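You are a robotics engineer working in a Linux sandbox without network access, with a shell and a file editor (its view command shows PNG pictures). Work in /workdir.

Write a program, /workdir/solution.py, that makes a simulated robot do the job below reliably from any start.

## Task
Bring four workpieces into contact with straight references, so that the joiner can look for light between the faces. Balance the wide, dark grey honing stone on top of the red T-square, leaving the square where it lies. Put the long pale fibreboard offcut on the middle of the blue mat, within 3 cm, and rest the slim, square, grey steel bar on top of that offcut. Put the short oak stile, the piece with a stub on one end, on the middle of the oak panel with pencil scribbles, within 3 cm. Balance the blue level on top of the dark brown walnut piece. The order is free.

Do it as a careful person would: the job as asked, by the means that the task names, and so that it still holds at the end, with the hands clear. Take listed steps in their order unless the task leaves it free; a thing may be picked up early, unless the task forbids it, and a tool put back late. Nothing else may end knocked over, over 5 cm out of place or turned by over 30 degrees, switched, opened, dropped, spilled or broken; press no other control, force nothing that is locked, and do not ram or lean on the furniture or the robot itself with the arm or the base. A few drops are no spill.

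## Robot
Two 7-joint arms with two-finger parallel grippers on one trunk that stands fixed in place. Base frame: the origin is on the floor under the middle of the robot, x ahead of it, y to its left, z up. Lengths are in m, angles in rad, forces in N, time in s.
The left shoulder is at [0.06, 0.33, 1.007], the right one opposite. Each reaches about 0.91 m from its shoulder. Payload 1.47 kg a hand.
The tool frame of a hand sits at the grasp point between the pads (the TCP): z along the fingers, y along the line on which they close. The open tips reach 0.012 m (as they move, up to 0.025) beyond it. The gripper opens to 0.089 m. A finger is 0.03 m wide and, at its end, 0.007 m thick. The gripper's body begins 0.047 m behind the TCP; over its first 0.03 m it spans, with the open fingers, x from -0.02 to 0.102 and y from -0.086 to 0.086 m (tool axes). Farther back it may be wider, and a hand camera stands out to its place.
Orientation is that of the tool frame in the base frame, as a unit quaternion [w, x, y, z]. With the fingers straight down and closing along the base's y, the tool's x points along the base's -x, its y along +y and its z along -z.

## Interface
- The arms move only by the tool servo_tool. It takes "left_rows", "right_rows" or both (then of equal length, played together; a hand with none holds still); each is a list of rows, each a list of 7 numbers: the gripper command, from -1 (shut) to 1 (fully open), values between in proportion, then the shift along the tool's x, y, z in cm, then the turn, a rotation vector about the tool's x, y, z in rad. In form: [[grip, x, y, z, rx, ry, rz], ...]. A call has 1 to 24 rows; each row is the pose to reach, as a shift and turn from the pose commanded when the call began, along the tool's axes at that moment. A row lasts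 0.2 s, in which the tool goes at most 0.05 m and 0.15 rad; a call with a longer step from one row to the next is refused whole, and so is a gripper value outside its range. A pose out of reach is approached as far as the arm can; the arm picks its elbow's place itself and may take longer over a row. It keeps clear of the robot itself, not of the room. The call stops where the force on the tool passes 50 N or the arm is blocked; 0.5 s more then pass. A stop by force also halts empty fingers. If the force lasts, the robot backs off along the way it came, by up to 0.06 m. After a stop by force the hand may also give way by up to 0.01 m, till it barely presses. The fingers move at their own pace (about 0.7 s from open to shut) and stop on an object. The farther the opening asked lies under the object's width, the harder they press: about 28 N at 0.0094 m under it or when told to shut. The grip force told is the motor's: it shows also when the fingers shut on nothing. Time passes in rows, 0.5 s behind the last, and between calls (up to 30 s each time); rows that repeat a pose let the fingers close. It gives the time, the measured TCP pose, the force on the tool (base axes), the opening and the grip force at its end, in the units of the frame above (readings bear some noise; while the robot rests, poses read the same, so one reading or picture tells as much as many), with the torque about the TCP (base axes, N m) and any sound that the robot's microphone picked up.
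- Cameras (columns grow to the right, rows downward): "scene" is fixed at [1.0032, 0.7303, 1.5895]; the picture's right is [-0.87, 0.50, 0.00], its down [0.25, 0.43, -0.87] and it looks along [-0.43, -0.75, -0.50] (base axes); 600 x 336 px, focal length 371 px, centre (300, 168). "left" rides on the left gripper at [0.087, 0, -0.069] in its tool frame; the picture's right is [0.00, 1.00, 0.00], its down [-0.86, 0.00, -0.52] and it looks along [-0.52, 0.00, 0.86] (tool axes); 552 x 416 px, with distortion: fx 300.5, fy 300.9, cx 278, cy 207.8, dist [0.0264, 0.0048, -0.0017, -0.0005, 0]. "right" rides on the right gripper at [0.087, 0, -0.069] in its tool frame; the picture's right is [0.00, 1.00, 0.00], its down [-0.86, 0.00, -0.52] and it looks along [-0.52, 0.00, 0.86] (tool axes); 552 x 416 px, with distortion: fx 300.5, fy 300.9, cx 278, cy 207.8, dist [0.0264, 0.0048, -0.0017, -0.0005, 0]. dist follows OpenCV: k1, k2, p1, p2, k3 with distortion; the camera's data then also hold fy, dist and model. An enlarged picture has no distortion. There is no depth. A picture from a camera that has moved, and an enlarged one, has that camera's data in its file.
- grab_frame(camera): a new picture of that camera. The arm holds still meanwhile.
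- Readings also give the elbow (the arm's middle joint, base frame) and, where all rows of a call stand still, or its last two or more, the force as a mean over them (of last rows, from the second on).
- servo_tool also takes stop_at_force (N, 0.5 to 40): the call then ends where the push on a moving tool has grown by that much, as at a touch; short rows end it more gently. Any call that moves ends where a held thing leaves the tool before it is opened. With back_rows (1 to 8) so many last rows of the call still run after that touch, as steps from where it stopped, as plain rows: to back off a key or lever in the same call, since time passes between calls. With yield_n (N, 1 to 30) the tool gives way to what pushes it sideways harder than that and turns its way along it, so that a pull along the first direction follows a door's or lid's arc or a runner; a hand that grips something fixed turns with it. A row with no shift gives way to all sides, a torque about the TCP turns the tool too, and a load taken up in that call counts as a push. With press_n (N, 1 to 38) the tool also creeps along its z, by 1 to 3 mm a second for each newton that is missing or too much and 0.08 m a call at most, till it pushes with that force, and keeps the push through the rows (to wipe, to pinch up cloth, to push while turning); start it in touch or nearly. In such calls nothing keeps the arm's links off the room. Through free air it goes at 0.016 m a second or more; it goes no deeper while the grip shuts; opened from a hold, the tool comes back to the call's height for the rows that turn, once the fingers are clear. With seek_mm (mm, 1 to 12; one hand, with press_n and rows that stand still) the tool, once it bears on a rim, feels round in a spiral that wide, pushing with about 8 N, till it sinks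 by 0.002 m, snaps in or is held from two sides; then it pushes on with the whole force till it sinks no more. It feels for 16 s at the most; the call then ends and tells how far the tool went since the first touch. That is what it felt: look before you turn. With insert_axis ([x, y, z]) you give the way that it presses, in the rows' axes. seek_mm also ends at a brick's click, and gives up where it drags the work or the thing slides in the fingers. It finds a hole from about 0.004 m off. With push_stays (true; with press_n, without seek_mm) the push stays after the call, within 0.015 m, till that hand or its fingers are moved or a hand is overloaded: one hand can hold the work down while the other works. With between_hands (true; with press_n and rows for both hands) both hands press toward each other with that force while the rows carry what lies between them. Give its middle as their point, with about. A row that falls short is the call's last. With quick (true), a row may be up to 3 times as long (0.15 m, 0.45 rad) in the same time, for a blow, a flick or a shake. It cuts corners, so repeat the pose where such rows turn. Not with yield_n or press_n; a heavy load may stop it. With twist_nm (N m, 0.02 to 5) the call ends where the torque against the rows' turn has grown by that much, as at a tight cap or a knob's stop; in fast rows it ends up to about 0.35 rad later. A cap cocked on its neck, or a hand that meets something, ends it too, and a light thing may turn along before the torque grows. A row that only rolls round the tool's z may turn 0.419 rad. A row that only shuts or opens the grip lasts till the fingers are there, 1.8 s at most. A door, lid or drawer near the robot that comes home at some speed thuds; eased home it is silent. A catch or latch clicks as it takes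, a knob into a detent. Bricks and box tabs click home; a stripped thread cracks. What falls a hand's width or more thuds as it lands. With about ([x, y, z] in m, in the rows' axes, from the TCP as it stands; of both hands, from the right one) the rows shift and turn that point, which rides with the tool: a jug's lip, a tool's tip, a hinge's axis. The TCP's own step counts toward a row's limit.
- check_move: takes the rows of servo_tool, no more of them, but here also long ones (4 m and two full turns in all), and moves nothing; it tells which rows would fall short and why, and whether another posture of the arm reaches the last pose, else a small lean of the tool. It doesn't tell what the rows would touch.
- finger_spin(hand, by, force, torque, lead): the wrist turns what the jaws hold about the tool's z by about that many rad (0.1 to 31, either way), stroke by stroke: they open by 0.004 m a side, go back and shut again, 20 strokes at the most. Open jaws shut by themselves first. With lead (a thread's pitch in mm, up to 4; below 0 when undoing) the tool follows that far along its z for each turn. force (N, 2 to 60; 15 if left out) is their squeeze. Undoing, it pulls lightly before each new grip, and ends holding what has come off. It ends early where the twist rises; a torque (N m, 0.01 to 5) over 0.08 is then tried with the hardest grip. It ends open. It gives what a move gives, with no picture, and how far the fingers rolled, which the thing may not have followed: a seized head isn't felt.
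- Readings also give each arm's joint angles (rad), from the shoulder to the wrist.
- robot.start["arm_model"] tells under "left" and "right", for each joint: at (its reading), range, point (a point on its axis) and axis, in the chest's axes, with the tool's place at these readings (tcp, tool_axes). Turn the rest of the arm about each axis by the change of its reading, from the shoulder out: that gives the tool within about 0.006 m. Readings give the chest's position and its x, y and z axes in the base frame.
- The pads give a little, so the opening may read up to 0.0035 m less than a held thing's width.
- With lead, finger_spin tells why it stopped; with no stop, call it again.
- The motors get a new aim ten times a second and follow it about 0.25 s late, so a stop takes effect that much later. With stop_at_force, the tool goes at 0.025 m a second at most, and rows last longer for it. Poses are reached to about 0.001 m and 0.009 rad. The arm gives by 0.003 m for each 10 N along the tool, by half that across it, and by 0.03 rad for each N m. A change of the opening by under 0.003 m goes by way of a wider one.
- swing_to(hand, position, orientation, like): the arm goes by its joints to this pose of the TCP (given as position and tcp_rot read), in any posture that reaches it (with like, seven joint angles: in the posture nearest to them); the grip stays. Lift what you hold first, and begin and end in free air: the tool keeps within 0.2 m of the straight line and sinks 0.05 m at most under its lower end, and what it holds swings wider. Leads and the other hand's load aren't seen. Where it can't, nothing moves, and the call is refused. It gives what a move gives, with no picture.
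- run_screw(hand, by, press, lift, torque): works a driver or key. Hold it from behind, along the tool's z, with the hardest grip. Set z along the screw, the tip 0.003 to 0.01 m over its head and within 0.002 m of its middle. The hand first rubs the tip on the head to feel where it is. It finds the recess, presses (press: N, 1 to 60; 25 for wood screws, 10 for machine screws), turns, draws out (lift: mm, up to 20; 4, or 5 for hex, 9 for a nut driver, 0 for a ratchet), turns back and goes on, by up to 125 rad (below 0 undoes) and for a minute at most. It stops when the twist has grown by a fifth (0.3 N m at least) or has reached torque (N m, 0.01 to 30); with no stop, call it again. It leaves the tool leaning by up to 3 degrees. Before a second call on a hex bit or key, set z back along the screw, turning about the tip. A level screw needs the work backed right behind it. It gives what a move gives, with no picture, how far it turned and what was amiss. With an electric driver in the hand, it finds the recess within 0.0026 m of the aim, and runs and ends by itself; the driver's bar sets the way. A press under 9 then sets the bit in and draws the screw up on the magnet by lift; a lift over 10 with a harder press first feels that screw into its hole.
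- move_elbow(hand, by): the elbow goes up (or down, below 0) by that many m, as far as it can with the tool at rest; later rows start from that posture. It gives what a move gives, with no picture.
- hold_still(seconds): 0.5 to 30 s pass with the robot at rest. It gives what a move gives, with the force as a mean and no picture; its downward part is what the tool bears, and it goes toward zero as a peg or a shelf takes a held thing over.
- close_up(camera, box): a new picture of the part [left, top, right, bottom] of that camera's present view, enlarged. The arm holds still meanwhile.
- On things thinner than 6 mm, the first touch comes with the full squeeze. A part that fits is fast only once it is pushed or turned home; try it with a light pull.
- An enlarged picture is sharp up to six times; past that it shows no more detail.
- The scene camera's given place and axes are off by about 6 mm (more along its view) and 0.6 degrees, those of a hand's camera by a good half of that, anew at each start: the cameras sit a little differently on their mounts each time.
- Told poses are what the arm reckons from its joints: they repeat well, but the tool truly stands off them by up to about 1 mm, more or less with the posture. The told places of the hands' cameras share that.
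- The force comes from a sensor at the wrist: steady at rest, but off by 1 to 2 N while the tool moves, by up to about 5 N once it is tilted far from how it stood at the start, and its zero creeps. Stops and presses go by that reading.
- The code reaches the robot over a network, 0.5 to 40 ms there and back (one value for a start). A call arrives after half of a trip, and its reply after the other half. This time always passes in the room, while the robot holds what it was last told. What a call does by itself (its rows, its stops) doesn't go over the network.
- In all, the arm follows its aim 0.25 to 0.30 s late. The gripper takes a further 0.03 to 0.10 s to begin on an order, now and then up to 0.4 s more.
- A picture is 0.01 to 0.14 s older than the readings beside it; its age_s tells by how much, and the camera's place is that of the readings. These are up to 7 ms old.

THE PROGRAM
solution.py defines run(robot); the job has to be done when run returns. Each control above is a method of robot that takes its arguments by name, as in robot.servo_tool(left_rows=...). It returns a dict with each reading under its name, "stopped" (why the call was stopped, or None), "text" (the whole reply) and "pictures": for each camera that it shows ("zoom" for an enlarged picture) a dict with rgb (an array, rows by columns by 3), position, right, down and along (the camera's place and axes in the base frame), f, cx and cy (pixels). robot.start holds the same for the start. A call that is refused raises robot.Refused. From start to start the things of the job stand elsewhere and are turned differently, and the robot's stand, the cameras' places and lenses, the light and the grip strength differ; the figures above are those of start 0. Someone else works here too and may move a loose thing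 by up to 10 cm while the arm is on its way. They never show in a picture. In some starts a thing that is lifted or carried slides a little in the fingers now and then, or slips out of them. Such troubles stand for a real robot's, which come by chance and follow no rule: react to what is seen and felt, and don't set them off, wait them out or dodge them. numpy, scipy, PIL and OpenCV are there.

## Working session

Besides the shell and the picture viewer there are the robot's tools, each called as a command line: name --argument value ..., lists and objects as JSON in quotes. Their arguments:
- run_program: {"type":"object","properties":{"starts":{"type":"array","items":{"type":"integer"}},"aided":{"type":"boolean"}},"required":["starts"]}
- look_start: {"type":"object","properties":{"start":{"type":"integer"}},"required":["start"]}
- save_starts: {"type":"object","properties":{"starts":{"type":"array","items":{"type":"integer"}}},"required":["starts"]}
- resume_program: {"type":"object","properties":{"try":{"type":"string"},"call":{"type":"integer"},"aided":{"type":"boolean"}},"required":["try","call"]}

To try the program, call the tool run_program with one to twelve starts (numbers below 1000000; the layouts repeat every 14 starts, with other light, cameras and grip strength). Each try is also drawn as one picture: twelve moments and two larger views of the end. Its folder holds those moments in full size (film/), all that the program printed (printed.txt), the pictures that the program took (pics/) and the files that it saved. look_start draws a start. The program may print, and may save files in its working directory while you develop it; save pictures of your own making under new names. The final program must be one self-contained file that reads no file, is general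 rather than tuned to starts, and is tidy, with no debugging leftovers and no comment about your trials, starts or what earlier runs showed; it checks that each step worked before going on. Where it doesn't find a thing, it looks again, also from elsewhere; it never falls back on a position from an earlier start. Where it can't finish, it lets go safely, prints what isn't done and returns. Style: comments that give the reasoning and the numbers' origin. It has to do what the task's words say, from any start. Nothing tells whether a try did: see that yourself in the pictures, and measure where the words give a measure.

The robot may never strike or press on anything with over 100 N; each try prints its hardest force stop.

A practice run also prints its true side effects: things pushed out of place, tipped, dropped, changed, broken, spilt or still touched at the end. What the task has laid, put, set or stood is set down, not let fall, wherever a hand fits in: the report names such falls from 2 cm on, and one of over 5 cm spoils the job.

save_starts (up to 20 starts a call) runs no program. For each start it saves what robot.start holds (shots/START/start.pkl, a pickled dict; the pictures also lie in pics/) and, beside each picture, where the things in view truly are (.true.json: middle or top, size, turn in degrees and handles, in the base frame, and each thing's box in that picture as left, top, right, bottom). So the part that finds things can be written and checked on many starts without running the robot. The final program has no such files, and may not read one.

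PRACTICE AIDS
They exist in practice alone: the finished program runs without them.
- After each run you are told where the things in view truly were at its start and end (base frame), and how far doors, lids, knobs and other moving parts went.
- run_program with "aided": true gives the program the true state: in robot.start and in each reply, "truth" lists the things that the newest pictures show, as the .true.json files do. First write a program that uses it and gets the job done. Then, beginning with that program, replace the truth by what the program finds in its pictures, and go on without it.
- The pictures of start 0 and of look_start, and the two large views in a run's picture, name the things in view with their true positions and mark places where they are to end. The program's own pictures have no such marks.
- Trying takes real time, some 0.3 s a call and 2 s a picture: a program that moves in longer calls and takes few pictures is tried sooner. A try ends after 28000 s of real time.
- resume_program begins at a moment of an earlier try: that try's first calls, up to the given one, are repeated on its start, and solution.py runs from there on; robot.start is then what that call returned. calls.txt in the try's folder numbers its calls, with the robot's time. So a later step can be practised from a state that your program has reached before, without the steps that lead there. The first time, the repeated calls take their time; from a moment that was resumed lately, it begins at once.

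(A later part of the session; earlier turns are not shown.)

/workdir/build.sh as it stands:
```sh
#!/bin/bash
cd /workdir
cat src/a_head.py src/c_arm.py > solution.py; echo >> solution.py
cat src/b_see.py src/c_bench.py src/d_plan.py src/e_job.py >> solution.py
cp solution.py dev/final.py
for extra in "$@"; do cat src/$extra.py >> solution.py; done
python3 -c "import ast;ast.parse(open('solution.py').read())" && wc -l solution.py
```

run_program --starts '[33,36,38,39,41,43,44,46]' --aided true

```text
start 33: the program ran to its end; ended at 298 s after 180 calls; force stops 0; side effects: none; picture: runs/010_start33/film.png
truly, at the start (base frame, m): honing stone middle [0.552, 0.119, 1.05], turned -1.0 degrees; long t-square middle [0.745, -0.04, 1.044], turned -90.0 degrees; fibreboard offcut middle [0.598, 0.468, 1.055], turned -90.0 degrees; top side of the mat top [0.79, 0.4, 1.044], turned -90.0 degrees; steel parallel block middle [0.615, -0.02, 1.051], turned -90.0 degrees; tenoned oak stile middle [0.572, -0.12, 1.055], turned -90.0 degrees; pencilled oak panel middle [0.986, -0.098, 1.05], turned -45.0 degrees; pocket level middle [0.63, -0.22, 1.051], turned -90.0 degrees; walnut sample block middle [0.702, -0.356, 1.052], turned -96.0 degrees
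truly, at the end (base frame, m): honing stone middle [0.786, -0.051, 1.056], turned -29.0 degrees; long t-square middle [0.745, -0.04, 1.044], turned -90.0 degrees; fibreboard offcut middle [0.785, 0.399, 1.059], turned -166.0 degrees; top side of the mat top [0.79, 0.4, 1.044], turned -90.0 degrees; steel parallel block middle [0.783, 0.4, 1.085], turned -76.0 degrees; tenoned oak stile middle [0.984, -0.097, 1.075], turned -77.0 degrees; pencilled oak panel middle [0.986, -0.098, 1.05], turned -45.0 degrees; pocket level middle [0.675, -0.283, 1.057], turned -105.0 degrees; walnut sample block middle [0.702, -0.356, 1.052], turned -96.0 degrees
Not done: the level: it does not lie flat on the walnut

start 36: the program ran to its end; ended at 269 s after 173 calls; force stops 0; side effects: none; picture: runs/010_start36/film.png
truly, at the start (base frame, m): honing stone middle [0.498, 0.34, 1.05], turned -122.0 degrees; long t-square middle [0.695, 0.21, 1.044], turned -90.0 degrees; fibreboard offcut middle [0.474, 0.605, 1.055], turned -90.0 degrees; top side of the mat top [0.74, 0.65, 1.044], turned -90.0 degrees; steel parallel block middle [0.565, 0.23, 1.051], turned -90.0 degrees; tenoned oak stile middle [0.523, 0.13, 1.055], turned -90.0 degrees; pencilled oak panel middle [0.885, 0.093, 1.05], turned 99.0 degrees; pocket level middle [0.58, 0.03, 1.051], turned -90.0 degrees; walnut sample block middle [0.507, -0.087, 1.052], turned 153.0 degrees
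truly, at the end (base frame, m): honing stone middle [0.729, 0.215, 1.056], turned -135.0 degrees; long t-square middle [0.695, 0.21, 1.044], turned -90.0 degrees; fibreboard offcut middle [0.741, 0.654, 1.059], turned -135.0 degrees; top side of the mat top [0.74, 0.65, 1.044], turned -90.0 degrees; steel parallel block middle [0.741, 0.655, 1.085], turned -44.0 degrees; tenoned oak stile middle [0.893, 0.089, 1.075], turned -106.0 degrees; pencilled oak panel middle [0.885, 0.093, 1.05], turned 99.0 degrees; pocket level middle [0.507, -0.082, 1.075], turned -28.0 degrees; walnut sample block middle [0.507, -0.087, 1.052], turned 153.0 degrees
All pieces lie on their references.

start 38: the program ran to its end; ended at 261 s after 162 calls; force stops 0; side effects: none; picture: runs/010_start38/film.png
truly, at the start (base frame, m): honing stone middle [0.52, -0.03, 1.05], turned -149.0 degrees; long t-square middle [0.695, -0.19, 1.044], turned -90.0 degrees; fibreboard offcut middle [0.578, 0.292, 1.055], turned -90.0 degrees; top side of the mat top [0.74, 0.25, 1.044], turned -90.0 degrees; steel parallel block middle [0.565, -0.17, 1.051], turned -90.0 degrees; tenoned oak stile middle [0.522, -0.27, 1.055], turned -90.0 degrees; pencilled oak panel middle [0.956, -0.322, 1.05], turned -120.0 degrees; pocket level middle [0.58, -0.37, 1.051], turned -90.0 degrees; walnut sample block middle [0.611, -0.531, 1.052], turned -120.0 degrees; non-slip mat middle [0.74, 0.25, 1.042], turned -90.0 degrees
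truly, at the end (base frame, m): honing stone middle [0.728, -0.196, 1.056], turned -120.0 degrees; long t-square middle [0.695, -0.19, 1.044], turned -90.0 degrees; fibreboard offcut middle [0.742, 0.252, 1.059], turned -15.0 degrees; top side of the mat top [0.74, 0.25, 1.044], turned -90.0 degrees; steel parallel block middle [0.721, 0.194, 1.055], turned -101.0 degrees; tenoned oak stile middle [0.95, -0.326, 1.08], turned 3.0 degrees; pencilled oak panel middle [0.956, -0.322, 1.05], turned -120.0 degrees; pocket level middle [0.609, -0.528, 1.075], turned 59.0 degrees; walnut sample block middle [0.611, -0.531, 1.052], turned -120.0 degrees
Setback with the stile: the stile is not where it was seen
Not done: the bar: it does not lie flat on the offcut

start 39: the program ran to its end; ended at 400 s after 309 calls; force stops 0; side effects: none; picture: runs/010_start39/film.png
truly, at the start (base frame, m): honing stone middle [0.519, 0.114, 1.05], turned 164.0 degrees; long t-square middle [0.695, -0.09, 1.044], turned -90.0 degrees; fibreboard offcut middle [0.591, 0.297, 1.055], turned -90.0 degrees; top side of the mat top [0.74, 0.35, 1.044], turned -90.0 degrees; steel parallel block middle [0.565, -0.07, 1.051], turned -90.0 degrees; tenoned oak stile middle [0.522, -0.17, 1.055], turned -90.0 degrees; pencilled oak panel middle [0.938, -0.308, 1.05], turned -161.0 degrees; pocket level middle [0.58, -0.27, 1.051], turned -90.0 degrees; walnut sample block middle [0.631, -0.43, 1.052], turned 68.0 degrees
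truly, at the end (base frame, m): honing stone middle [0.727, -0.091, 1.056], turned 135.0 degrees; long t-square middle [0.695, -0.09, 1.044], turned -90.0 degrees; fibreboard offcut middle [0.738, 0.35, 1.059], turned -15.0 degrees; top side of the mat top [0.74, 0.35, 1.044], turned -90.0 degrees; steel parallel block middle [0.713, 0.294, 1.055], turned -103.0 degrees; tenoned oak stile middle [0.945, -0.31, 1.075], turned -86.0 degrees; pencilled oak panel middle [0.938, -0.308, 1.05], turned -161.0 degrees; pocket level middle [0.631, -0.428, 1.075], turned -112.0 degrees; walnut sample block middle [0.631, -0.43, 1.052], turned 68.0 degrees
Setback with the level: stopped in row 1 (right hand): the held thing left the t
Setback with the stile: the stile did not slide freely
Not done: the bar: it does not lie flat on the offcut

start 41: the program ran to its end; ended at 260 s after 161 calls; force stops 0; side effects: none; picture: runs/010_start41/film.png
truly, at the start (base frame, m): honing stone middle [0.514, -0.038, 1.05], turned -106.0 degrees; long t-square middle [0.695, -0.19, 1.044], turned -90.0 degrees; fibreboard offcut middle [0.602, 0.183, 1.055], turned -90.0 degrees; top side of the mat top [0.74, 0.25, 1.044], turned -90.0 degrees; steel parallel block middle [0.565, -0.17, 1.051], turned -90.0 degrees; tenoned oak stile middle [0.522, -0.27, 1.055], turned -90.0 degrees; pencilled oak panel middle [0.946, -0.201, 1.05], turned 160.0 degrees; pocket level middle [0.58, -0.37, 1.051], turned -90.0 degrees; walnut sample block middle [0.52, -0.512, 1.052], turned -148.0 degrees; non-slip mat middle [0.74, 0.25, 1.042], turned -90.0 degrees
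truly, at the end (base frame, m): honing stone middle [0.728, -0.204, 1.056], turned -105.0 degrees; long t-square middle [0.695, -0.19, 1.044], turned -90.0 degrees; fibreboard offcut middle [0.735, 0.251, 1.059], turned -31.0 degrees; top side of the mat top [0.74, 0.25, 1.044], turned -90.0 degrees; steel parallel block middle [0.71, 0.196, 1.056], turned 32.0 degrees; tenoned oak stile middle [0.944, -0.203, 1.075], turned -82.0 degrees; pencilled oak panel middle [0.946, -0.201, 1.05], turned 160.0 degrees; pocket level middle [0.521, -0.512, 1.075], turned -148.0 degrees; walnut sample block middle [0.52, -0.512, 1.052], turned -148.0 degrees
Setback with the level: the level is not where it was seen
Setback with the stone: stopped in row 2 (right hand): the held thing left the t
Not done: the bar: it does not lie flat on the offcut

start 43: the program ran to its end; ended at 182 s after 119 calls; force stops 0; side effects: none; picture: runs/010_start43/film.png
truly, at the start (base frame, m): honing stone middle [0.499, -0.052, 1.05], turned 154.0 degrees; long t-square middle [0.695, -0.19, 1.044], turned -90.0 degrees; fibreboard offcut middle [0.513, 0.311, 1.055], turned -90.0 degrees; top side of the mat top [0.74, 0.25, 1.044], turned -90.0 degrees; steel parallel block middle [0.565, -0.17, 1.051], turned -90.0 degrees; tenoned oak stile middle [0.522, -0.27, 1.055], turned -90.0 degrees; pencilled oak panel middle [0.92, -0.275, 1.05], turned 71.0 degrees; pocket level middle [0.58, -0.37, 1.051], turned -90.0 degrees; walnut sample block middle [0.563, -0.506, 1.052], turned -94.0 degrees
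truly, at the end (base frame, m): honing stone middle [0.636, -0.127, 1.063], turned 117.0 degrees; long t-square middle [0.695, -0.19, 1.044], turned -90.0 degrees; fibreboard offcut middle [0.745, 0.255, 1.059], turned -15.0 degrees; top side of the mat top [0.74, 0.25, 1.044], turned -90.0 degrees; steel parallel block middle [0.565, -0.17, 1.051], turned -90.0 degrees; tenoned oak stile middle [0.921, -0.276, 1.075], turned -86.0 degrees; pencilled oak panel middle [0.92, -0.275, 1.05], turned 71.0 degrees; pocket level middle [0.563, -0.506, 1.075], turned 86.0 degrees; walnut sample block middle [0.563, -0.506, 1.052], turned -94.0 degrees
Not done: the stone: it does not lie flat on the square; the bar: it does not li

start 44: the program ran to its end; ended at 224 s after 134 calls; force stops 0; side effects: none; picture: runs/010_start44/film.png
truly, at the start (base frame, m): honing stone middle [0.54, -0.05, 1.05], turned 20.0 degrees; long t-square middle [0.695, -0.19, 1.044], turned -90.0 degrees; fibreboard offcut middle [0.536, 0.147, 1.055], turned -90.0 degrees; top side of the mat top [0.74, 0.25, 1.044], turned -90.0 degrees; steel parallel block middle [0.565, -0.17, 1.051], turned -90.0 degrees; tenoned oak stile middle [0.522, -0.27, 1.055], turned -90.0 degrees; pencilled oak panel middle [0.933, -0.224, 1.05], turned 56.0 degrees; pocket level middle [0.58, -0.37, 1.051], turned -90.0 degrees; walnut sample block middle [0.716, -0.538, 1.052], turned -105.0 degrees; non-slip mat middle [0.74, 0.25, 1.042], turned -90.0 degrees
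truly, at the end (base frame, m): honing stone middle [0.723, -0.2, 1.056], turned -15.0 degrees; long t-square middle [0.695, -0.19, 1.044], turned -90.0 degrees; fibreboard offcut middle [0.744, 0.256, 1.059], turned -17.0 degrees; top side of the mat top [0.74, 0.25, 1.044], turned -90.0 degrees; steel parallel block middle [0.723, 0.206, 1.055], turned -108.0 degrees; tenoned oak stile middle [0.935, -0.228, 1.075], turned -83.0 degrees; pencilled oak panel middle [0.933, -0.224, 1.05], turned 56.0 degrees; pocket level middle [0.663, -0.455, 1.054], turned 93.0 degrees; walnut sample block middle [0.716, -0.54, 1.052], turned -103.0 degrees
Not done: the level: it does not lie flat on the walnut; the bar: it does not li

start 46: the program ran to its end; ended at 245 s after 151 calls; force stops 0; side effects: none; picture: runs/010_start46/film.png
truly, at the start (base frame, m): honing stone middle [0.511, 0.009, 1.05], turned 29.0 degrees; long t-square middle [0.695, -0.19, 1.044], turned -90.0 degrees; fibreboard offcut middle [0.58, 0.265, 1.055], turned -90.0 degrees; top side of the mat top [0.74, 0.25, 1.044], turned -90.0 degrees; steel parallel block middle [0.565, -0.17, 1.051], turned -90.0 degrees; tenoned oak stile middle [0.522, -0.27, 1.055], turned -90.0 degrees; pencilled oak panel middle [0.958, -0.294, 1.05], turned 98.0 degrees; pocket level middle [0.58, -0.37, 1.051], turned -90.0 degrees; walnut sample block middle [0.58, -0.48, 1.052], turned -90.0 degrees
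truly, at the end (base frame, m): honing stone middle [0.725, -0.199, 1.056], turned -29.0 degrees; long t-square middle [0.695, -0.19, 1.044], turned -90.0 degrees; fibreboard offcut middle [0.737, 0.247, 1.059], turned -30.0 degrees; top side of the mat top [0.74, 0.25, 1.044], turned -90.0 degrees; steel parallel block middle [0.714, 0.19, 1.056], turned -136.0 degrees; tenoned oak stile middle [0.961, -0.299, 1.075], turned -88.0 degrees; pencilled oak panel middle [0.958, -0.294, 1.05], turned 98.0 degrees; pocket level middle [0.581, -0.482, 1.075], turned -90.0 degrees; walnut sample block middle [0.58, -0.48, 1.052], turned -90.0 degrees
Setback with the stile: stopped in row 8 (right hand): the held thing left the t
Setback with the level: stopped in row 1 (right hand): the held thing left the t
Not done: the bar: it does not lie flat on the offcut
```

```bash
cd /workdir && ./build.sh && wc -l solution.py src/* && cat src/a_head* src/c_arm*
```

```text
1131 solution.py
  1131 solution.py
   131 src/a_head.py
    13 src/b_aided.py
   318 src/b_see.py
    19 src/b_truth.py
   199 src/c_arm.py
   128 src/c_bench.py
   192 src/d_plan.py
   162 src/e_job.py
    62 src/z_dev.py
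    14 src/z_drop.py
  2369 total
"""Lay a joiner's workpieces on their straight references.

The hands look over the bench from high up, and box models of the things are
fitted to their pictures. Each piece is gripped across its width, with the hand
leaning along the piece as far as the reach calls for, carried low, and lowered
till it is felt to bear. After every step the bench is surveyed again, and
whatever does not lie as the task asks is done anew.

Lengths are in m, angles in rad, forces in N, places in the base frame.
"""
import itertools
from dataclasses import dataclass, replace
from functools import cached_property

import cv2
import numpy as np
from scipy.spatial.transform import Rotation

rad = np.radians
UP = np.array([0.0, 0.0, 1.0])

# ------------------------------------------------------------------ the things

# (piece, base). The stile goes first: the arm stretches low over the bench for
# it, which is safest while nothing is stacked yet.
JOBS = (("stile", "panel"), ("level", "walnut"), ("stone", "square"),
        ("offcut", "mat"), ("bar", "offcut"))
BASE_OF = dict(JOBS)

# Measures of the bench and of the things: length, width, height. Things are
# listed after those that they can lie on. The square's measures are its blade's.
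BENCH_Z = 1.04
SIZES = {
    "mat": (0.320, 0.200, 0.004),
    "square": (0.452, 0.060, 0.006),
    "panel": (0.260, 0.140, 0.020),
    "walnut": (0.160, 0.080, 0.024),
    "offcut": (0.200, 0.070, 0.030),
    "stone": (0.130, 0.045, 0.020),
    "level": (0.200, 0.028, 0.022),
    "bar": (0.150, 0.024, 0.022),
    "stile": (0.090, 0.040, 0.030),
}
# The square's stock and the stile's stub: opposite corners, in their own axes.
ADDED_PARTS = {
    "square": ((0.226, -0.051, 0.0), (0.277, 0.117, 0.010)),
    "stile": ((0.045, -0.005, 0.005), (0.070, 0.005, 0.025)),
}
# With the stub counted, the stile's middle is 12.5 mm from that of its body.
# Aiming between the two serves either way of measuring.
STILE_MIDDLE = 0.008


class Setback(Exception):
    """A step did not go as planned; the bench has to be looked at afresh."""


def wrap(angle, period=2 * np.pi):
    return (angle + period / 2) % period - period / 2


def direction(angle):
    return np.array([np.cos(angle), np.sin(angle), 0.0])


def box_points(low, high, step):
    """Points that fill a box, corners included, at most `step` apart."""
    ticks = [np.linspace(a, b, int(np.ceil((b - a) / step)) + 1) for a, b in zip(low, high)]
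    return np.stack(np.meshgrid(*ticks), -1).reshape(-1, 3)


@dataclass(frozen=True, eq=False)
class Thing:
    """A thing at a place. Its own x runs along its length."""
    name: str
    size: tuple
    foot: np.ndarray    # middle of the underside of its main box
    yaw: float
    slope: float = 0.0  # of its length, where one end lies on something

    @cached_property
    def axes(self):
        return Rotation.from_euler("ZY", [self.yaw, -self.slope]).as_matrix()

    @property
    def place(self):
        return np.r_[self.foot[:2], self.yaw]

    @property
    def top(self):
        return self.foot + self.size[2] * UP

    @property
    def middle(self):
        return self.foot + direction(self.yaw) * (STILE_MIDDLE if self.name == "stile" else 0.0)

    def laid(self, middle, yaw):
        """The same thing, lying flat with its middle at that point."""
        turned = replace(self, yaw=yaw, slope=0.0)
        return replace(turned, foot=middle - (turned.middle - turned.foot))

    def spot_for(self, piece):
        """Where a piece's middle belongs on this base: on its middle, or on the
        nearest point of the blade's middle line that keeps it off the stock."""
        play = 0.14 if self.name == "square" else 0.0
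        return self.top + np.clip(self.to_own(piece.middle)[0], -play, play) * direction(self.yaw)

    def on_its_side(self):
        length, width, height = self.size
        return replace(self, size=(length, height, width))

    def boxes(self):
        length, width, height = self.size
        main = ((-length / 2, -width / 2, 0.0), (length / 2, width / 2, height))
        return np.array([main, ADDED_PARTS[self.name]] if self.name in ADDED_PARTS else [main])

    def to_base(self, points):
        return points @ self.axes.T + self.foot

    def to_own(self, points):
        return (points - self.foot) @ self.axes

    def points(self, step=0.012):
        return self.to_base(np.vstack([box_points(*box, step) for box in self.boxes()]))

    def distance(self, points):
        """From the thing to the nearest of the points."""
        own = self.to_own(points)
        return min(np.linalg.norm(own - np.clip(own, low, high), axis=-1).min()
                   for low, high in self.boxes())


# ------------------------------------------------------------------- the hands

FULL_OPENING = 0.0888
# From the arm model: the wrist lies 0.247 behind the TCP and 0.076 beside the
# tool's axis, and at most the two links' 0.298 + 0.351 from the shoulder.
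WRIST_BACK, WRIST_ASIDE, ARM_LENGTH = 0.247, 0.076, 0.649
MIN_SLACK = 0.008   # a fully straight arm follows its aim badly
# The lookout, from the shoulder: behind the bench's edge, with the camera 0.5
# over the top, whose whole depth then shows above the fingers. The joint angles
# reach it with the arm in one upright plane, far from every joint's end.
LOOKOUT_OFFSET, LOOKOUT_LEAN = np.array([0.25, 0.0, 0.423]), rad(56)
LOOKOUT_JOINTS = [0.0, -0.939, 0.0, 1.797, 0.0, 1.306, 0.0]
TOUCH = 5.0         # clear of the 1 to 2 N by which the force errs in motion


@dataclass(frozen=True, eq=False)
class Pose:
    """A tool pose whose fingers close along a level line. They lean from
    straight down toward the heading; the camera is on that, the upper, side."""
    point: np.ndarray
    heading: float
    lean: float

    @cached_property
    def axes(self):
        ahead = direction(self.heading)
        x = np.cos(self.lean) * ahead + np.sin(self.lean) * UP
        z = np.sin(self.lean) * ahead - np.cos(self.lean) * UP
        return np.column_stack([x, direction(self.heading - np.pi / 2), z])

    def shifted(self, by):
        return replace(self, point=self.point + by)

    def at_height(self, z):
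        return self.shifted((z - self.point[2]) * UP)

    def toward(self, other, part):
        # Headings are not wrapped, so the wrist never turns through its stop.
        return Pose(self.point + part * (other.point - self.point),
                    self.heading + part * (other.heading - self.heading),
                    self.lean + part * (other.lean - self.lean))


def tip_reach(opening):
    """The tips swing on an arc, from 0.012 beyond the TCP when open to 0.025."""
    return np.interp(opening, [0.03, 0.045, 0.07, FULL_OPENING], [0.025, 0.024, 0.019, 0.012])


def hand_solids(pose, opening):
    """The gripper as clouds of points, one for each box of its measured outline."""
    half, tip = opening / 2, tip_reach(opening)
    finger = [((-0.016, half, tip - 0.042), (0.016, half + 0.007, tip)),            # pad
              ((-0.009, half, tip - 0.052), (0.009, half + 0.016, tip - 0.009)),    # its back
              ((-0.015, 0.0, tip - 0.085), (0.015, half + 0.018, tip - 0.045)),     # links
              ((-0.007, half, tip - 0.095), (0.007, half + 0.046, tip - 0.060))]    # knuckle
    other = [((x0, -y1, z0), (x1, -y0, z1)) for (x0, y0, z0), (x1, y1, z1) in finger]
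    body = [((-0.026, -0.050, -0.085), (0.026, 0.050, -0.052)),
            ((-0.038, -0.050, -0.160), (0.038, 0.050, -0.085)),
            ((-0.057, -0.017, -0.123), (-0.034, 0.017, -0.085))]    # box opposite the camera
    return [box_points(*box, 0.012) @ pose.axes.T + pose.point for box in finger + other + body]


class Hand:
    """One arm: what it can reach, and its motions."""

    def __init__(self, robot, side):
        self.robot, self.side = robot, side
        self.reading = robot.start
        self.opening = FULL_OPENING     # as ordered with each row
        self.model = robot.start["arm_model"][side]
        self.shoulder = (np.array(robot.start["chest position"])
                         + self.model["point"][0] @ np.array(robot.start["chest axes"]))
        self.lookout = Pose(self.shoulder + LOOKOUT_OFFSET, 0.0, LOOKOUT_LEAN)

    def read(self, what):
        return np.array(self.reading[f"{self.side}_{what}"])

    @property
    def axes(self):
        return Rotation.from_quat(np.roll(self.read("tcp_rot"), -1)).as_matrix()

    @property
    def pose(self):
        x, y, z = self.axes.T
        return Pose(self.read("position"), np.arctan2(y[0], -y[1]), np.arctan2(x[2], -z[2]))

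    @property
    def grip_order(self):
        return 2 * self.opening / FULL_OPENING - 1

    @property
    def holds_something(self):
        return self.opening == 0 and self.read("grip_width") > 0.016    # no piece is thinner

    def holds(self, piece):
        # The pads give by up to 3.5 mm.
        return self.holds_something and abs(self.read("grip_width") - piece.size[1]) < 0.0045

    def bearing(self, point):
        return np.arctan2(point[1] - self.shoulder[1], point[0] - self.shoulder[0])

    def wrist(self, pose):
        """The wrist's place for that pose, turned as near to the shoulder as it goes."""
        z = pose.axes[:, 2]
        back = pose.point - WRIST_BACK * z
        aside = self.shoulder - back
        aside -= (aside @ z) * z
        return back + WRIST_ASIDE * aside / np.linalg.norm(aside)

    def slack(self, pose):
        return ARM_LENGTH - np.linalg.norm(self.wrist(pose) - self.shoulder)

    def drawn_in(self, pose, slack=MIN_SLACK):
        """The pose, shifted toward the shoulder by as little as brings it in reach."""
        inward = -direction(self.bearing(pose.point))
        nearer = (pose.shifted(by * inward) for by in np.arange(0.0, 0.3, 0.002))
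        return next((p for p in nearer if self.slack(p) >= slack), pose)

    def viewpoint(self, pose):
        """Backed off from the pose so that a 0.2 long piece there fits in the picture."""
        return self.drawn_in(pose.shifted(pose.axes @ [0.025, 0.0, -0.11]), 0.02)

    def rows(self, poses):
        point, axes = self.read("position"), self.axes
        return [np.r_[self.grip_order, 100 * (pose.point - point) @ axes,
                      Rotation.from_matrix(axes.T @ pose.axes).as_rotvec()].tolist()
                for pose in poses]

    def can_follow(self, poses):
        reply = self.robot.check_move(**{f"{self.side}_rows": self.rows(poses)})
        return f"{self.side} hand would fall short" not in reply["text"]

    def play(self, rows, **options):
        self.reading = self.robot.servo_tool(**{f"{self.side}_rows": rows}, **options)
        return self.reading["stopped"]

    def travel(self, goal, step=0.035, **options):
        """Go straight to the goal, `step` a row. Gives why it was stopped, or None."""
        start = self.pose
        turn = np.hypot(goal.heading - start.heading, goal.lean - start.lean)
        # A row may turn by 0.15; at 0.12 a call's 24 rows stay under half a turn.
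        count = int(max(np.linalg.norm(goal.point - start.point) / step, turn / 0.12)) + 1
        # The goal comes twice, so that the arm has settled when it is read.
        poses = [start.toward(goal, (i + 1) / count) for i in range(count)] + [goal]
        for first in range(0, len(poses), 24):
            stopped = self.play(self.rows(poses[first:first + 24]), **options)
            if stopped:
                return stopped
        return None

    def move(self, goal, step=0.035):
        """Travel through free air, and make sure of having arrived."""
        for _ in range(2):
            stopped = self.travel(goal, step)
            if stopped:
                raise Setback(stopped)
            if np.linalg.norm(self.pose.point - goal.point) < 0.005:
                return
        raise Setback(f"the {self.side} hand fell short")

    def feel(self, goal, step, force=TOUCH):
        """Travel slowly; True if something was met on the way."""
        return bool(self.travel(goal, step, stop_at_force=force))

    def set_opening(self, opening):
        self.opening = opening
        self.play([[self.grip_order, 0, 0, 0, 0, 0, 0]] * 2)

    def unfold(self):
        """Go from the starting pose, fingers down, to the lookout."""
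        self.travel(replace(self.pose, point=self.lookout.point - 0.09 * UP))
        # Roll the camera to the far side, the way round that unwinds the last joint.
        sense = np.dot(self.model["axis"][6], self.model["tool_axes"][2])
        roll = min(self.pose.heading + 2 * np.pi * np.arange(-1, 2),
                   key=lambda by: abs(self.read("joint angles")[6] + sense * by))
        count = int(abs(roll) / 0.35) + 1   # a row may roll by 0.419
        self.play([[1, 0, 0, 0, 0, 0, float(roll * (i + 1) / count)] for i in range(count)])
        self.go_to_lookout()

    def go_to_lookout(self):
        self.opening = FULL_OPENING
        self.travel(self.lookout)
        # The elbow wanders from move to move, and joints with it toward their
        # ends. A swing undoes that, but needs free air under the hand.
        wandered = np.abs(self.read("joint angles") - LOOKOUT_JOINTS).max() > 0.35
        if wandered and self.pose.point[2] > BENCH_Z + 0.15:
            turn = np.roll(Rotation.from_matrix(self.lookout.axes).as_quat(), 1)
            try:
                self.reading = self.robot.swing_to(
                    hand=self.side, position=self.lookout.point.tolist(),
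                    orientation=turn.tolist(), like=LOOKOUT_JOINTS)
            except self.robot.Refused:
                pass    # every plan is checked from the posture that the arm has

    def rise(self):
        """Go up till the tips clear the tallest piece (0.04)."""
        self.travel(self.drawn_in(self.pose.shifted(0.05 * UP)), 0.015)
```

```bash
cd /workdir && cat src/b_see*
```

```text
# ---------------------------------------------------------------------- seeing

# Measured colours of the top faces as (log brightness, log red/green, log
# green/blue) less those of the bench's bare wood, which cancels a camera's gain
# and cast: middle and half range. The ranges allow for shadow and sheen.
COLOURS = {
    "bench": ((0.0, 0.0, 0.0), (0.35, 0.04, 0.06)),
    "mat": ((-0.7, -0.28, -0.36), (0.7, 0.11, 0.10)),
    "square": ((-1.1, 0.85, -0.26), (1.2, 0.65, 0.25)),
    "panel": ((-0.4, 0.095, 0.145), (0.7, 0.08, 0.09)),
    "walnut": ((-1.15, 0.25, 0.07), (0.75, 0.16, 0.16)),
    "offcut": ((-0.15, 0.01, -0.07), (0.7, 0.05, 0.04)),
    "stone": ((-0.65, -0.12, -0.21), (0.6, 0.06, 0.07)),
    "level": ((-0.9, -0.62, -0.66), (0.9, 0.28, 0.22)),
    "bar": ((-0.3, -0.16, -0.23), (0.7, 0.08, 0.08)),
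    "stile": ((-0.35, 0.125, 0.175), (0.7, 0.08, 0.08)),
}
# Grain and shade change the wood's brightness some three times more than its
# hue, so hue counts that much more toward an edge. A step as small as those in
# the grain counts as half an edge.
EDGE_WEIGHTS = np.float32([1.0, 3.0, 3.0])
GRAIN_STEP = 0.12

# A grid over the plane of the bench that takes in all that the arms can reach.
CELL, GRID_CORNER, GRID_SHAPE = 0.004, np.array([0.3, -1.2]), np.array([250, 600])
GRID = np.dstack([GRID_CORNER + CELL * np.dstack(np.indices(GRID_SHAPE)),
                  np.full(GRID_SHAPE, BENCH_Z)])


def cell_of(points):
    cells = np.clip(np.rint((points[..., :2] - GRID_CORNER) / CELL), 0, GRID_SHAPE - 1)
    return tuple(np.moveaxis(cells.astype(int), -1, 0))


def relief(things):
    """Height of the uppermost surface in each cell. The things are drawn a cell
    small, so that a neighbour that only touches one is not taken to lie on it."""
    heights = np.full(GRID_SHAPE, BENCH_Z)
    inset = np.array([CELL, CELL, 0.0])
    for thing in sorted(things, key=lambda t: t.top[2]):
        for low, high in thing.boxes():
            rows, columns = cell_of(thing.to_base(box_points(low + inset, high - inset, 1.0)))
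            hull = cv2.convexHull(np.int32(np.c_[columns, rows]))
            cv2.fillConvexPoly(heights, hull, float(thing.foot[2] + high[2]))
    return heights


class View:
    """One picture, freed of distortion, with its maps of colour and edges."""

    def __init__(self, picture, camera):
        self.camera = camera
        rgb = np.asarray(picture["rgb"])
        self.size = np.array(rgb.shape[1::-1])
        self.axes = np.array([picture[axis] for axis in ("right", "down", "along")])
        self.position = picture["position"] + camera.sideways * self.axes[0]
        self.focal = np.array([picture["f"], picture.get("fy", picture["f"])])
        self.centre = np.array([picture["cx"], picture["cy"]]) - 0.5
        if "dist" in picture:
            lens = np.vstack([np.c_[np.diag(self.focal), self.centre], [0, 0, 1]])
            maps = cv2.initUndistortRectifyMap(lens, np.array(picture["dist"]), None, lens,
                                               self.size.tolist(), cv2.CV_32FC1)
            rgb = cv2.remap(rgb, *maps, cv2.INTER_LINEAR, borderMode=cv2.BORDER_REPLICATE)
        # The 8 keeps the noise of dark pixels from swamping their hue.
        red, green, blue = np.moveaxis(np.log(np.float32(rgb) + 8), -1, 0)
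        self.tones = np.dstack([(red + green + blue) / 3, red - green, green - blue]) - camera.wood
        # 1 where the bench can show: not on the rim that undoing the distortion
        # smears, nor behind the camera's own hand.
        self.clear = np.pad(np.ones(self.size[::-1] - 12, np.uint8), 6)
        self.clear = self.clear_of(hand_solids(camera.hand.pose, camera.hand.read("grip_width")))
        self.maps = {}

    def project(self, points):
        own = (points - self.position) @ self.axes.T
        return self.centre + self.focal * own[..., :2] / np.maximum(own[..., 2:], 1e-4)

    def in_pixels(self, length, at):
        return length * self.focal[0] / np.linalg.norm(at - self.position)

    def sample(self, image, pixels):
        columns, rows = np.moveaxis(np.clip(np.rint(pixels), 0, self.size - 1).astype(int), -1, 0)
        return image[rows, columns]

    def clear_of(self, solids):
        """The clear pixels less those that these convex clouds of points hide,
        with a margin of 3 mm for the error of the camera's place."""
        clear = self.clear.copy()
        for points in solids:
            points = points[(points - self.position) @ self.axes[2] > 0.01]
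            if len(points):
                hull = cv2.convexHull(np.int32(self.project(points)))
                cv2.fillConvexPoly(clear, hull, 0)
                cv2.polylines(clear, [hull], True, 0, int(self.in_pixels(0.006, points.mean(0))) + 1)
        return clear

    def likeness(self, name):
        """1 where a pixel has that thing's colour, 0.5 at the end of its range."""
        if name not in self.maps:
            middle, spread = np.float32(COLOURS[name])
            off = (cv2.GaussianBlur(self.tones, (0, 0), 1.2) - middle) / spread
            self.maps[name] = 1 / (1 + (off ** 2).sum(-1) ** 2)
            if name == "stile":     # of the same oak as the panel, but bare
                self.maps[name] *= 1 - self.scribbled()
        return self.maps[name]

    def scribbled(self):
        """1 on and between thin dark lines. The panel's are up to 0.022 apart."""
        lines = cv2.morphologyEx(self.tones[..., 0], cv2.MORPH_BLACKHAT, np.ones((7, 7))) > 2.5 * GRAIN_STEP
        aimed_at = self.position + self.axes[2] * (BENCH_Z - self.position[2]) / self.axes[2, 2]
        gap = int(self.in_pixels(0.022, aimed_at)) | 1
        return cv2.morphologyEx(np.uint8(lines), cv2.MORPH_CLOSE,
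                                cv2.getStructuringElement(cv2.MORPH_ELLIPSE, (gap, gap)))

    def edges(self, blur):
        """Edges at about that blur (px) as complex numbers: a strength from 0 to 1,
        at twice the gradient's angle, so that light-dark and dark-light agree."""
        blur = 2 ** int(np.clip(np.rint(np.log2(blur)), 0, 3))
        if blur not in self.maps:
            smooth = cv2.GaussianBlur(self.tones * EDGE_WEIGHTS, (0, 0), blur)
            # Scaled from a gradient to the height of the step that gives it.
            down, right = np.gradient(smooth * np.sqrt(2 * np.pi * (blur ** 2 + 1)), axis=(0, 1))
            doubled = ((right + 1j * down) ** 2).sum(-1)
            step = np.sqrt(np.abs(doubled))
            self.maps[blur] = doubled / ((step + 1e-6) * (step + GRAIN_STEP))
        return self.maps[blur]


class Camera:
    """A hand's camera. It calibrates itself from one picture at the lookout."""

    def __init__(self, hand):
        self.hand = hand
        self.wood, self.sideways = np.zeros(3, np.float32), 0.0
        picture = self.picture()
        raw = View(picture, self)
        # Bare wood makes up most of the brightest part of the picture.
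        tones = cv2.blur(raw.tones, (5, 5))[raw.clear > 0]
        self.wood = np.median(tones[tones[:, 0] > np.percentile(tones[:, 0], 90) - 0.25], 0)
        self.sideways = self.mount_error(View(picture, self))

    def mount_error(self, view):
        """How far right of its told place the camera sits. The open fingers clear
        the offcut by only 9 mm a side, so this matters; and being each other's
        mirror image, they show where the hand's middle plane truly is."""
        pads = self.hand.pose.point
        column, row = view.project(pads)
        band = view.tones[int(row) - 45:int(row) + 45, :, 0]
        black = np.clip(-1.1 - band, 0.0, 0.3)  # fingers have under a third of the wood's brightness
        overlap = sum(np.convolve(line, line) for line in black)    # by twice the mirror's column
        first = int(2 * column) - 60            # 30 px either way is 10 mm at the pads
        mirror = (first + overlap[first:first + 121].argmax()) / 2
        return (column - mirror) / view.focal[0] * ((pads - view.position) @ view.axes[2])

    def picture(self):
        return self.hand.robot.grab_frame(camera=self.hand.side)["pictures"][self.hand.side]

    def view(self):
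        return View(self.picture(), self)

    def close_up(self, view, point, radius):
        """An enlarged view round a point; `view` is one from where the camera stands."""
        pixels = view.project(box_points(point - [radius, radius, 0], point + [radius, radius, 0], 1.0))
        least = view.size // 6      # more than six times shows no more
        low = np.clip(pixels.min(0), 0, view.size - least)
        high = np.clip(pixels.max(0), low + least, view.size)
        reply = self.hand.robot.close_up(camera=self.hand.side, box=[int(v) for v in (*low, *high)])
        return View(reply["pictures"]["zoom"], self)


class Outline:
    """Points on a thing's top faces and, `gap` apart, on its edges, in its own axes.
    With each edge point go the edge's direction and the normals of its two faces."""

    def __init__(self, thing, gap):
        tops, edges, unit = [], [], np.eye(3)
        for low, high in thing.boxes():
            tops.append(box_points(np.r_[low[:2] + 0.004, high[2]], np.r_[high[:2] - 0.004, high[2]],
                                   thing.size[0] / 8))
            for along, one, other in ((0, 1, 2), (1, 0, 2), (2, 0, 1)):
                count = round((high - low)[along] / gap)
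                for a, b, i in itertools.product((-1, 1), (-1, 1), range(count)):
                    place = a * unit[one] + b * unit[other] + ((2 * i + 1) / count - 1) * unit[along]
                    if place[2] == 1 or high[2] > 0.012:    # a thin thing shows one edge a side
                        point = (low + high + place * (high - low)) / 2
                        edges.append([point, unit[along], a * unit[one], b * unit[other]])
        self.top = np.vstack(tops)
        self.edge, self.along, *self.normals = np.swapaxes(edges, 0, 1)


@dataclass(frozen=True, eq=False)
class Sighting:
    thing: Thing
    view: View
    score: float    # to rank by
    colour: float   # mean likeness of what shows of its top
    edge: float     # mean strength of the edges that should show
    seen: float     # share of its outline that is clear

    @property
    def credible(self):
        """Enough to confirm a thing where it is expected: the two add up to 1.1
        or more where it is, and to 0.75 at most where it has gone."""
        return self.colour + self.edge > 0.95

    @property
    def sure(self):
        """Enough to tell it from look-alikes, which match about half of the outline."""
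        return self.colour > 0.45 and self.edge > 0.58 and self.seen > 0.55


class Search:
    """Fits one thing's model to one view. A place is (x, y, yaw)."""

    def __init__(self, view, thing, under, over):
        self.view, self.thing = view, thing
        self.heights = relief(under)
        self.clear = view.clear_of([other.points() for other in over])

    def settle(self, places):
        """Foot and slope of the thing at rest at each place. It bridges that pair
        of points, one each side of its middle, which holds the middle highest."""
        arms = self.thing.size[0] * np.array([0.05, 0.15, 0.25, 0.35, 0.47])
        out = np.c_[np.cos(places[:, 2]), np.sin(places[:, 2])][:, None] * arms[:, None]
        front = self.heights[cell_of(places[:, None, :2] + out)][:, :, None]
        rear = self.heights[cell_of(places[:, None, :2] - out)][:, None, :]
        slopes = (front - rear) / (arms[:, None] + arms)
        levels = (rear + slopes * arms).reshape(len(places), -1)
        pair = np.arange(len(places)), levels.argmax(1)
        return np.c_[places[:, :2], levels[pair]], np.arctan(slopes.reshape(len(places), -1)[pair])

    def frames(self, places):
        feet, slopes = self.settle(places)
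        return feet[:, None], Rotation.from_euler("ZY", np.c_[places[:, 2], -slopes]).inv().as_matrix()

    def colours(self, outline, feet, axes):
        """For each place and point of the top: its likeness, and whether it shows."""
        view = self.view
        pixels = view.project(outline.top @ axes + feet)
        return view.sample(view.likeness(self.thing.name), pixels), view.sample(self.clear, pixels) > 0

    def edges(self, outline, feet, axes, step):
        """For each place and edge point: the strength of an edge that runs that way,
        whether the point shows, and whether it faces the camera at all."""
        view = self.view
        points = outline.edge @ axes + feet
        pixels = view.project(points)
        run = (view.project(points + 0.001 * outline.along @ axes) - pixels) @ [1, 1j]
        found = view.sample(view.edges(view.in_pixels(step / 2, feet.mean((0, 1)))), pixels)
        facing = np.any([((view.position - points) * (normal @ axes)).sum(-1) > 0
                         for normal in outline.normals], 0)
        shows = facing & (view.sample(self.clear, pixels) > 0)
        return -(found * np.exp(-2j * np.angle(run))).real, shows, facing

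    def rate(self, outline, places, step):
        """The four figures of a Sighting for each place."""
        def mean(values, among):
            return values.sum(1) / np.maximum(among.sum(1), 1)

        frames = self.frames(places)
        colour, top_shows = self.colours(outline, *frames)
        edge, shows, facing = self.edges(outline, *frames, step)
        # What is hidden counts neither way: as a doubtful colour or a faint edge.
        score = 0.6 * ((colour - 0.5) * top_shows).mean(1) + mean((edge - 0.2) * shows, facing)
        return np.c_[score, mean(colour * top_shows, top_shows),
                     mean(edge * shows, shows), mean(shows, facing)]

    def near(self, place, step):
        """The best fit within four steps of a place, by ever finer steps."""
        def gain(values, shows, *_):
            # Only points that show both before and after a move are compared,
            # or a half-hidden thing would be drawn into the picture.
            return ((values - values[0]) * (shows & shows[0])).sum(1) / max(shows[0].sum(), 1)

        outline = Outline(self.thing, 0.006)
        moves = np.array(sorted(itertools.product(range(-2, 3), repeat=3), key=np.linalg.norm))
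        while step > 0.0005:
            places = place + step * moves / [1, 1, self.thing.size[0] / 2]
            frames = self.frames(places)
            gains = 0.6 * gain(*self.colours(outline, *frames)) + gain(*self.edges(outline, *frames, step))
            # A slight cost of moving leaves alone what the picture does not tell.
            place = places[np.argmax(gains - 2.5 * step * np.linalg.norm(moves, axis=1))]
            step /= 2
        (foot,), (slope,) = self.settle(place[None])
        thing = replace(self.thing, foot=foot, yaw=wrap(place[2]), slope=slope)
        return Sighting(thing, self.view, *self.rate(outline, place[None], 0.002)[0])

    def within(self, area):
        """The best distinct fits with their middle in those cells of the grid."""
        view, (length, width, height) = self.view, self.thing.size
        outline = Outline(self.thing, length / 12)
        stride = int(np.clip(width / 4 / CELL, 2, 4))
        step = stride * CELL
        # Only spots where the top's middle would have the right colour, or be covered.
        cells = tuple(stride * np.argwhere(area[::stride, ::stride]).T)
        spots = np.c_[GRID[cells][:, :2], self.heights[cells] + height]
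        likely = np.uint8(cv2.blur(view.likeness(self.thing.name), (5, 5)) > 0.45) & self.clear
        likely = cv2.dilate(likely, np.ones((5, 5))) | (view.clear > self.clear)
        spots = spots[view.sample(likely, view.project(spots)) > 0, :2]
        if not len(spots):
            return []
        period = 2 * np.pi if self.thing.name in ADDED_PARTS else np.pi
        rated = np.empty((0, 4))
        # From one yaw to the next the ends move by a step and a half.
        for yaw in np.linspace(0, period, int(period * length / (3 * step)) + 1, endpoint=False):
            places = np.c_[spots, np.full(len(spots), yaw)]
            colour, shows = self.colours(outline, *self.frames(places))
            places = places[((colour - 0.4) * shows).mean(1) > 0.02]
            if len(places):
                rated = np.r_[rated, np.c_[places, self.rate(outline, places, step)[:, 0]]]
        sightings = []
        while len(rated) and len(sightings) < 6:
            place = rated[rated[:, 3].argmax(), :3]
            sightings.append(self.near(place, step / 2))
            apart = np.c_[rated[:, :2] - place[:2], wrap(rated[:, 2] - place[2], period) * length / 2]
            rated = rated[np.linalg.norm(apart, axis=1) > 2.5 * step]
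        return sorted(sightings, key=lambda s: -s.score)
```

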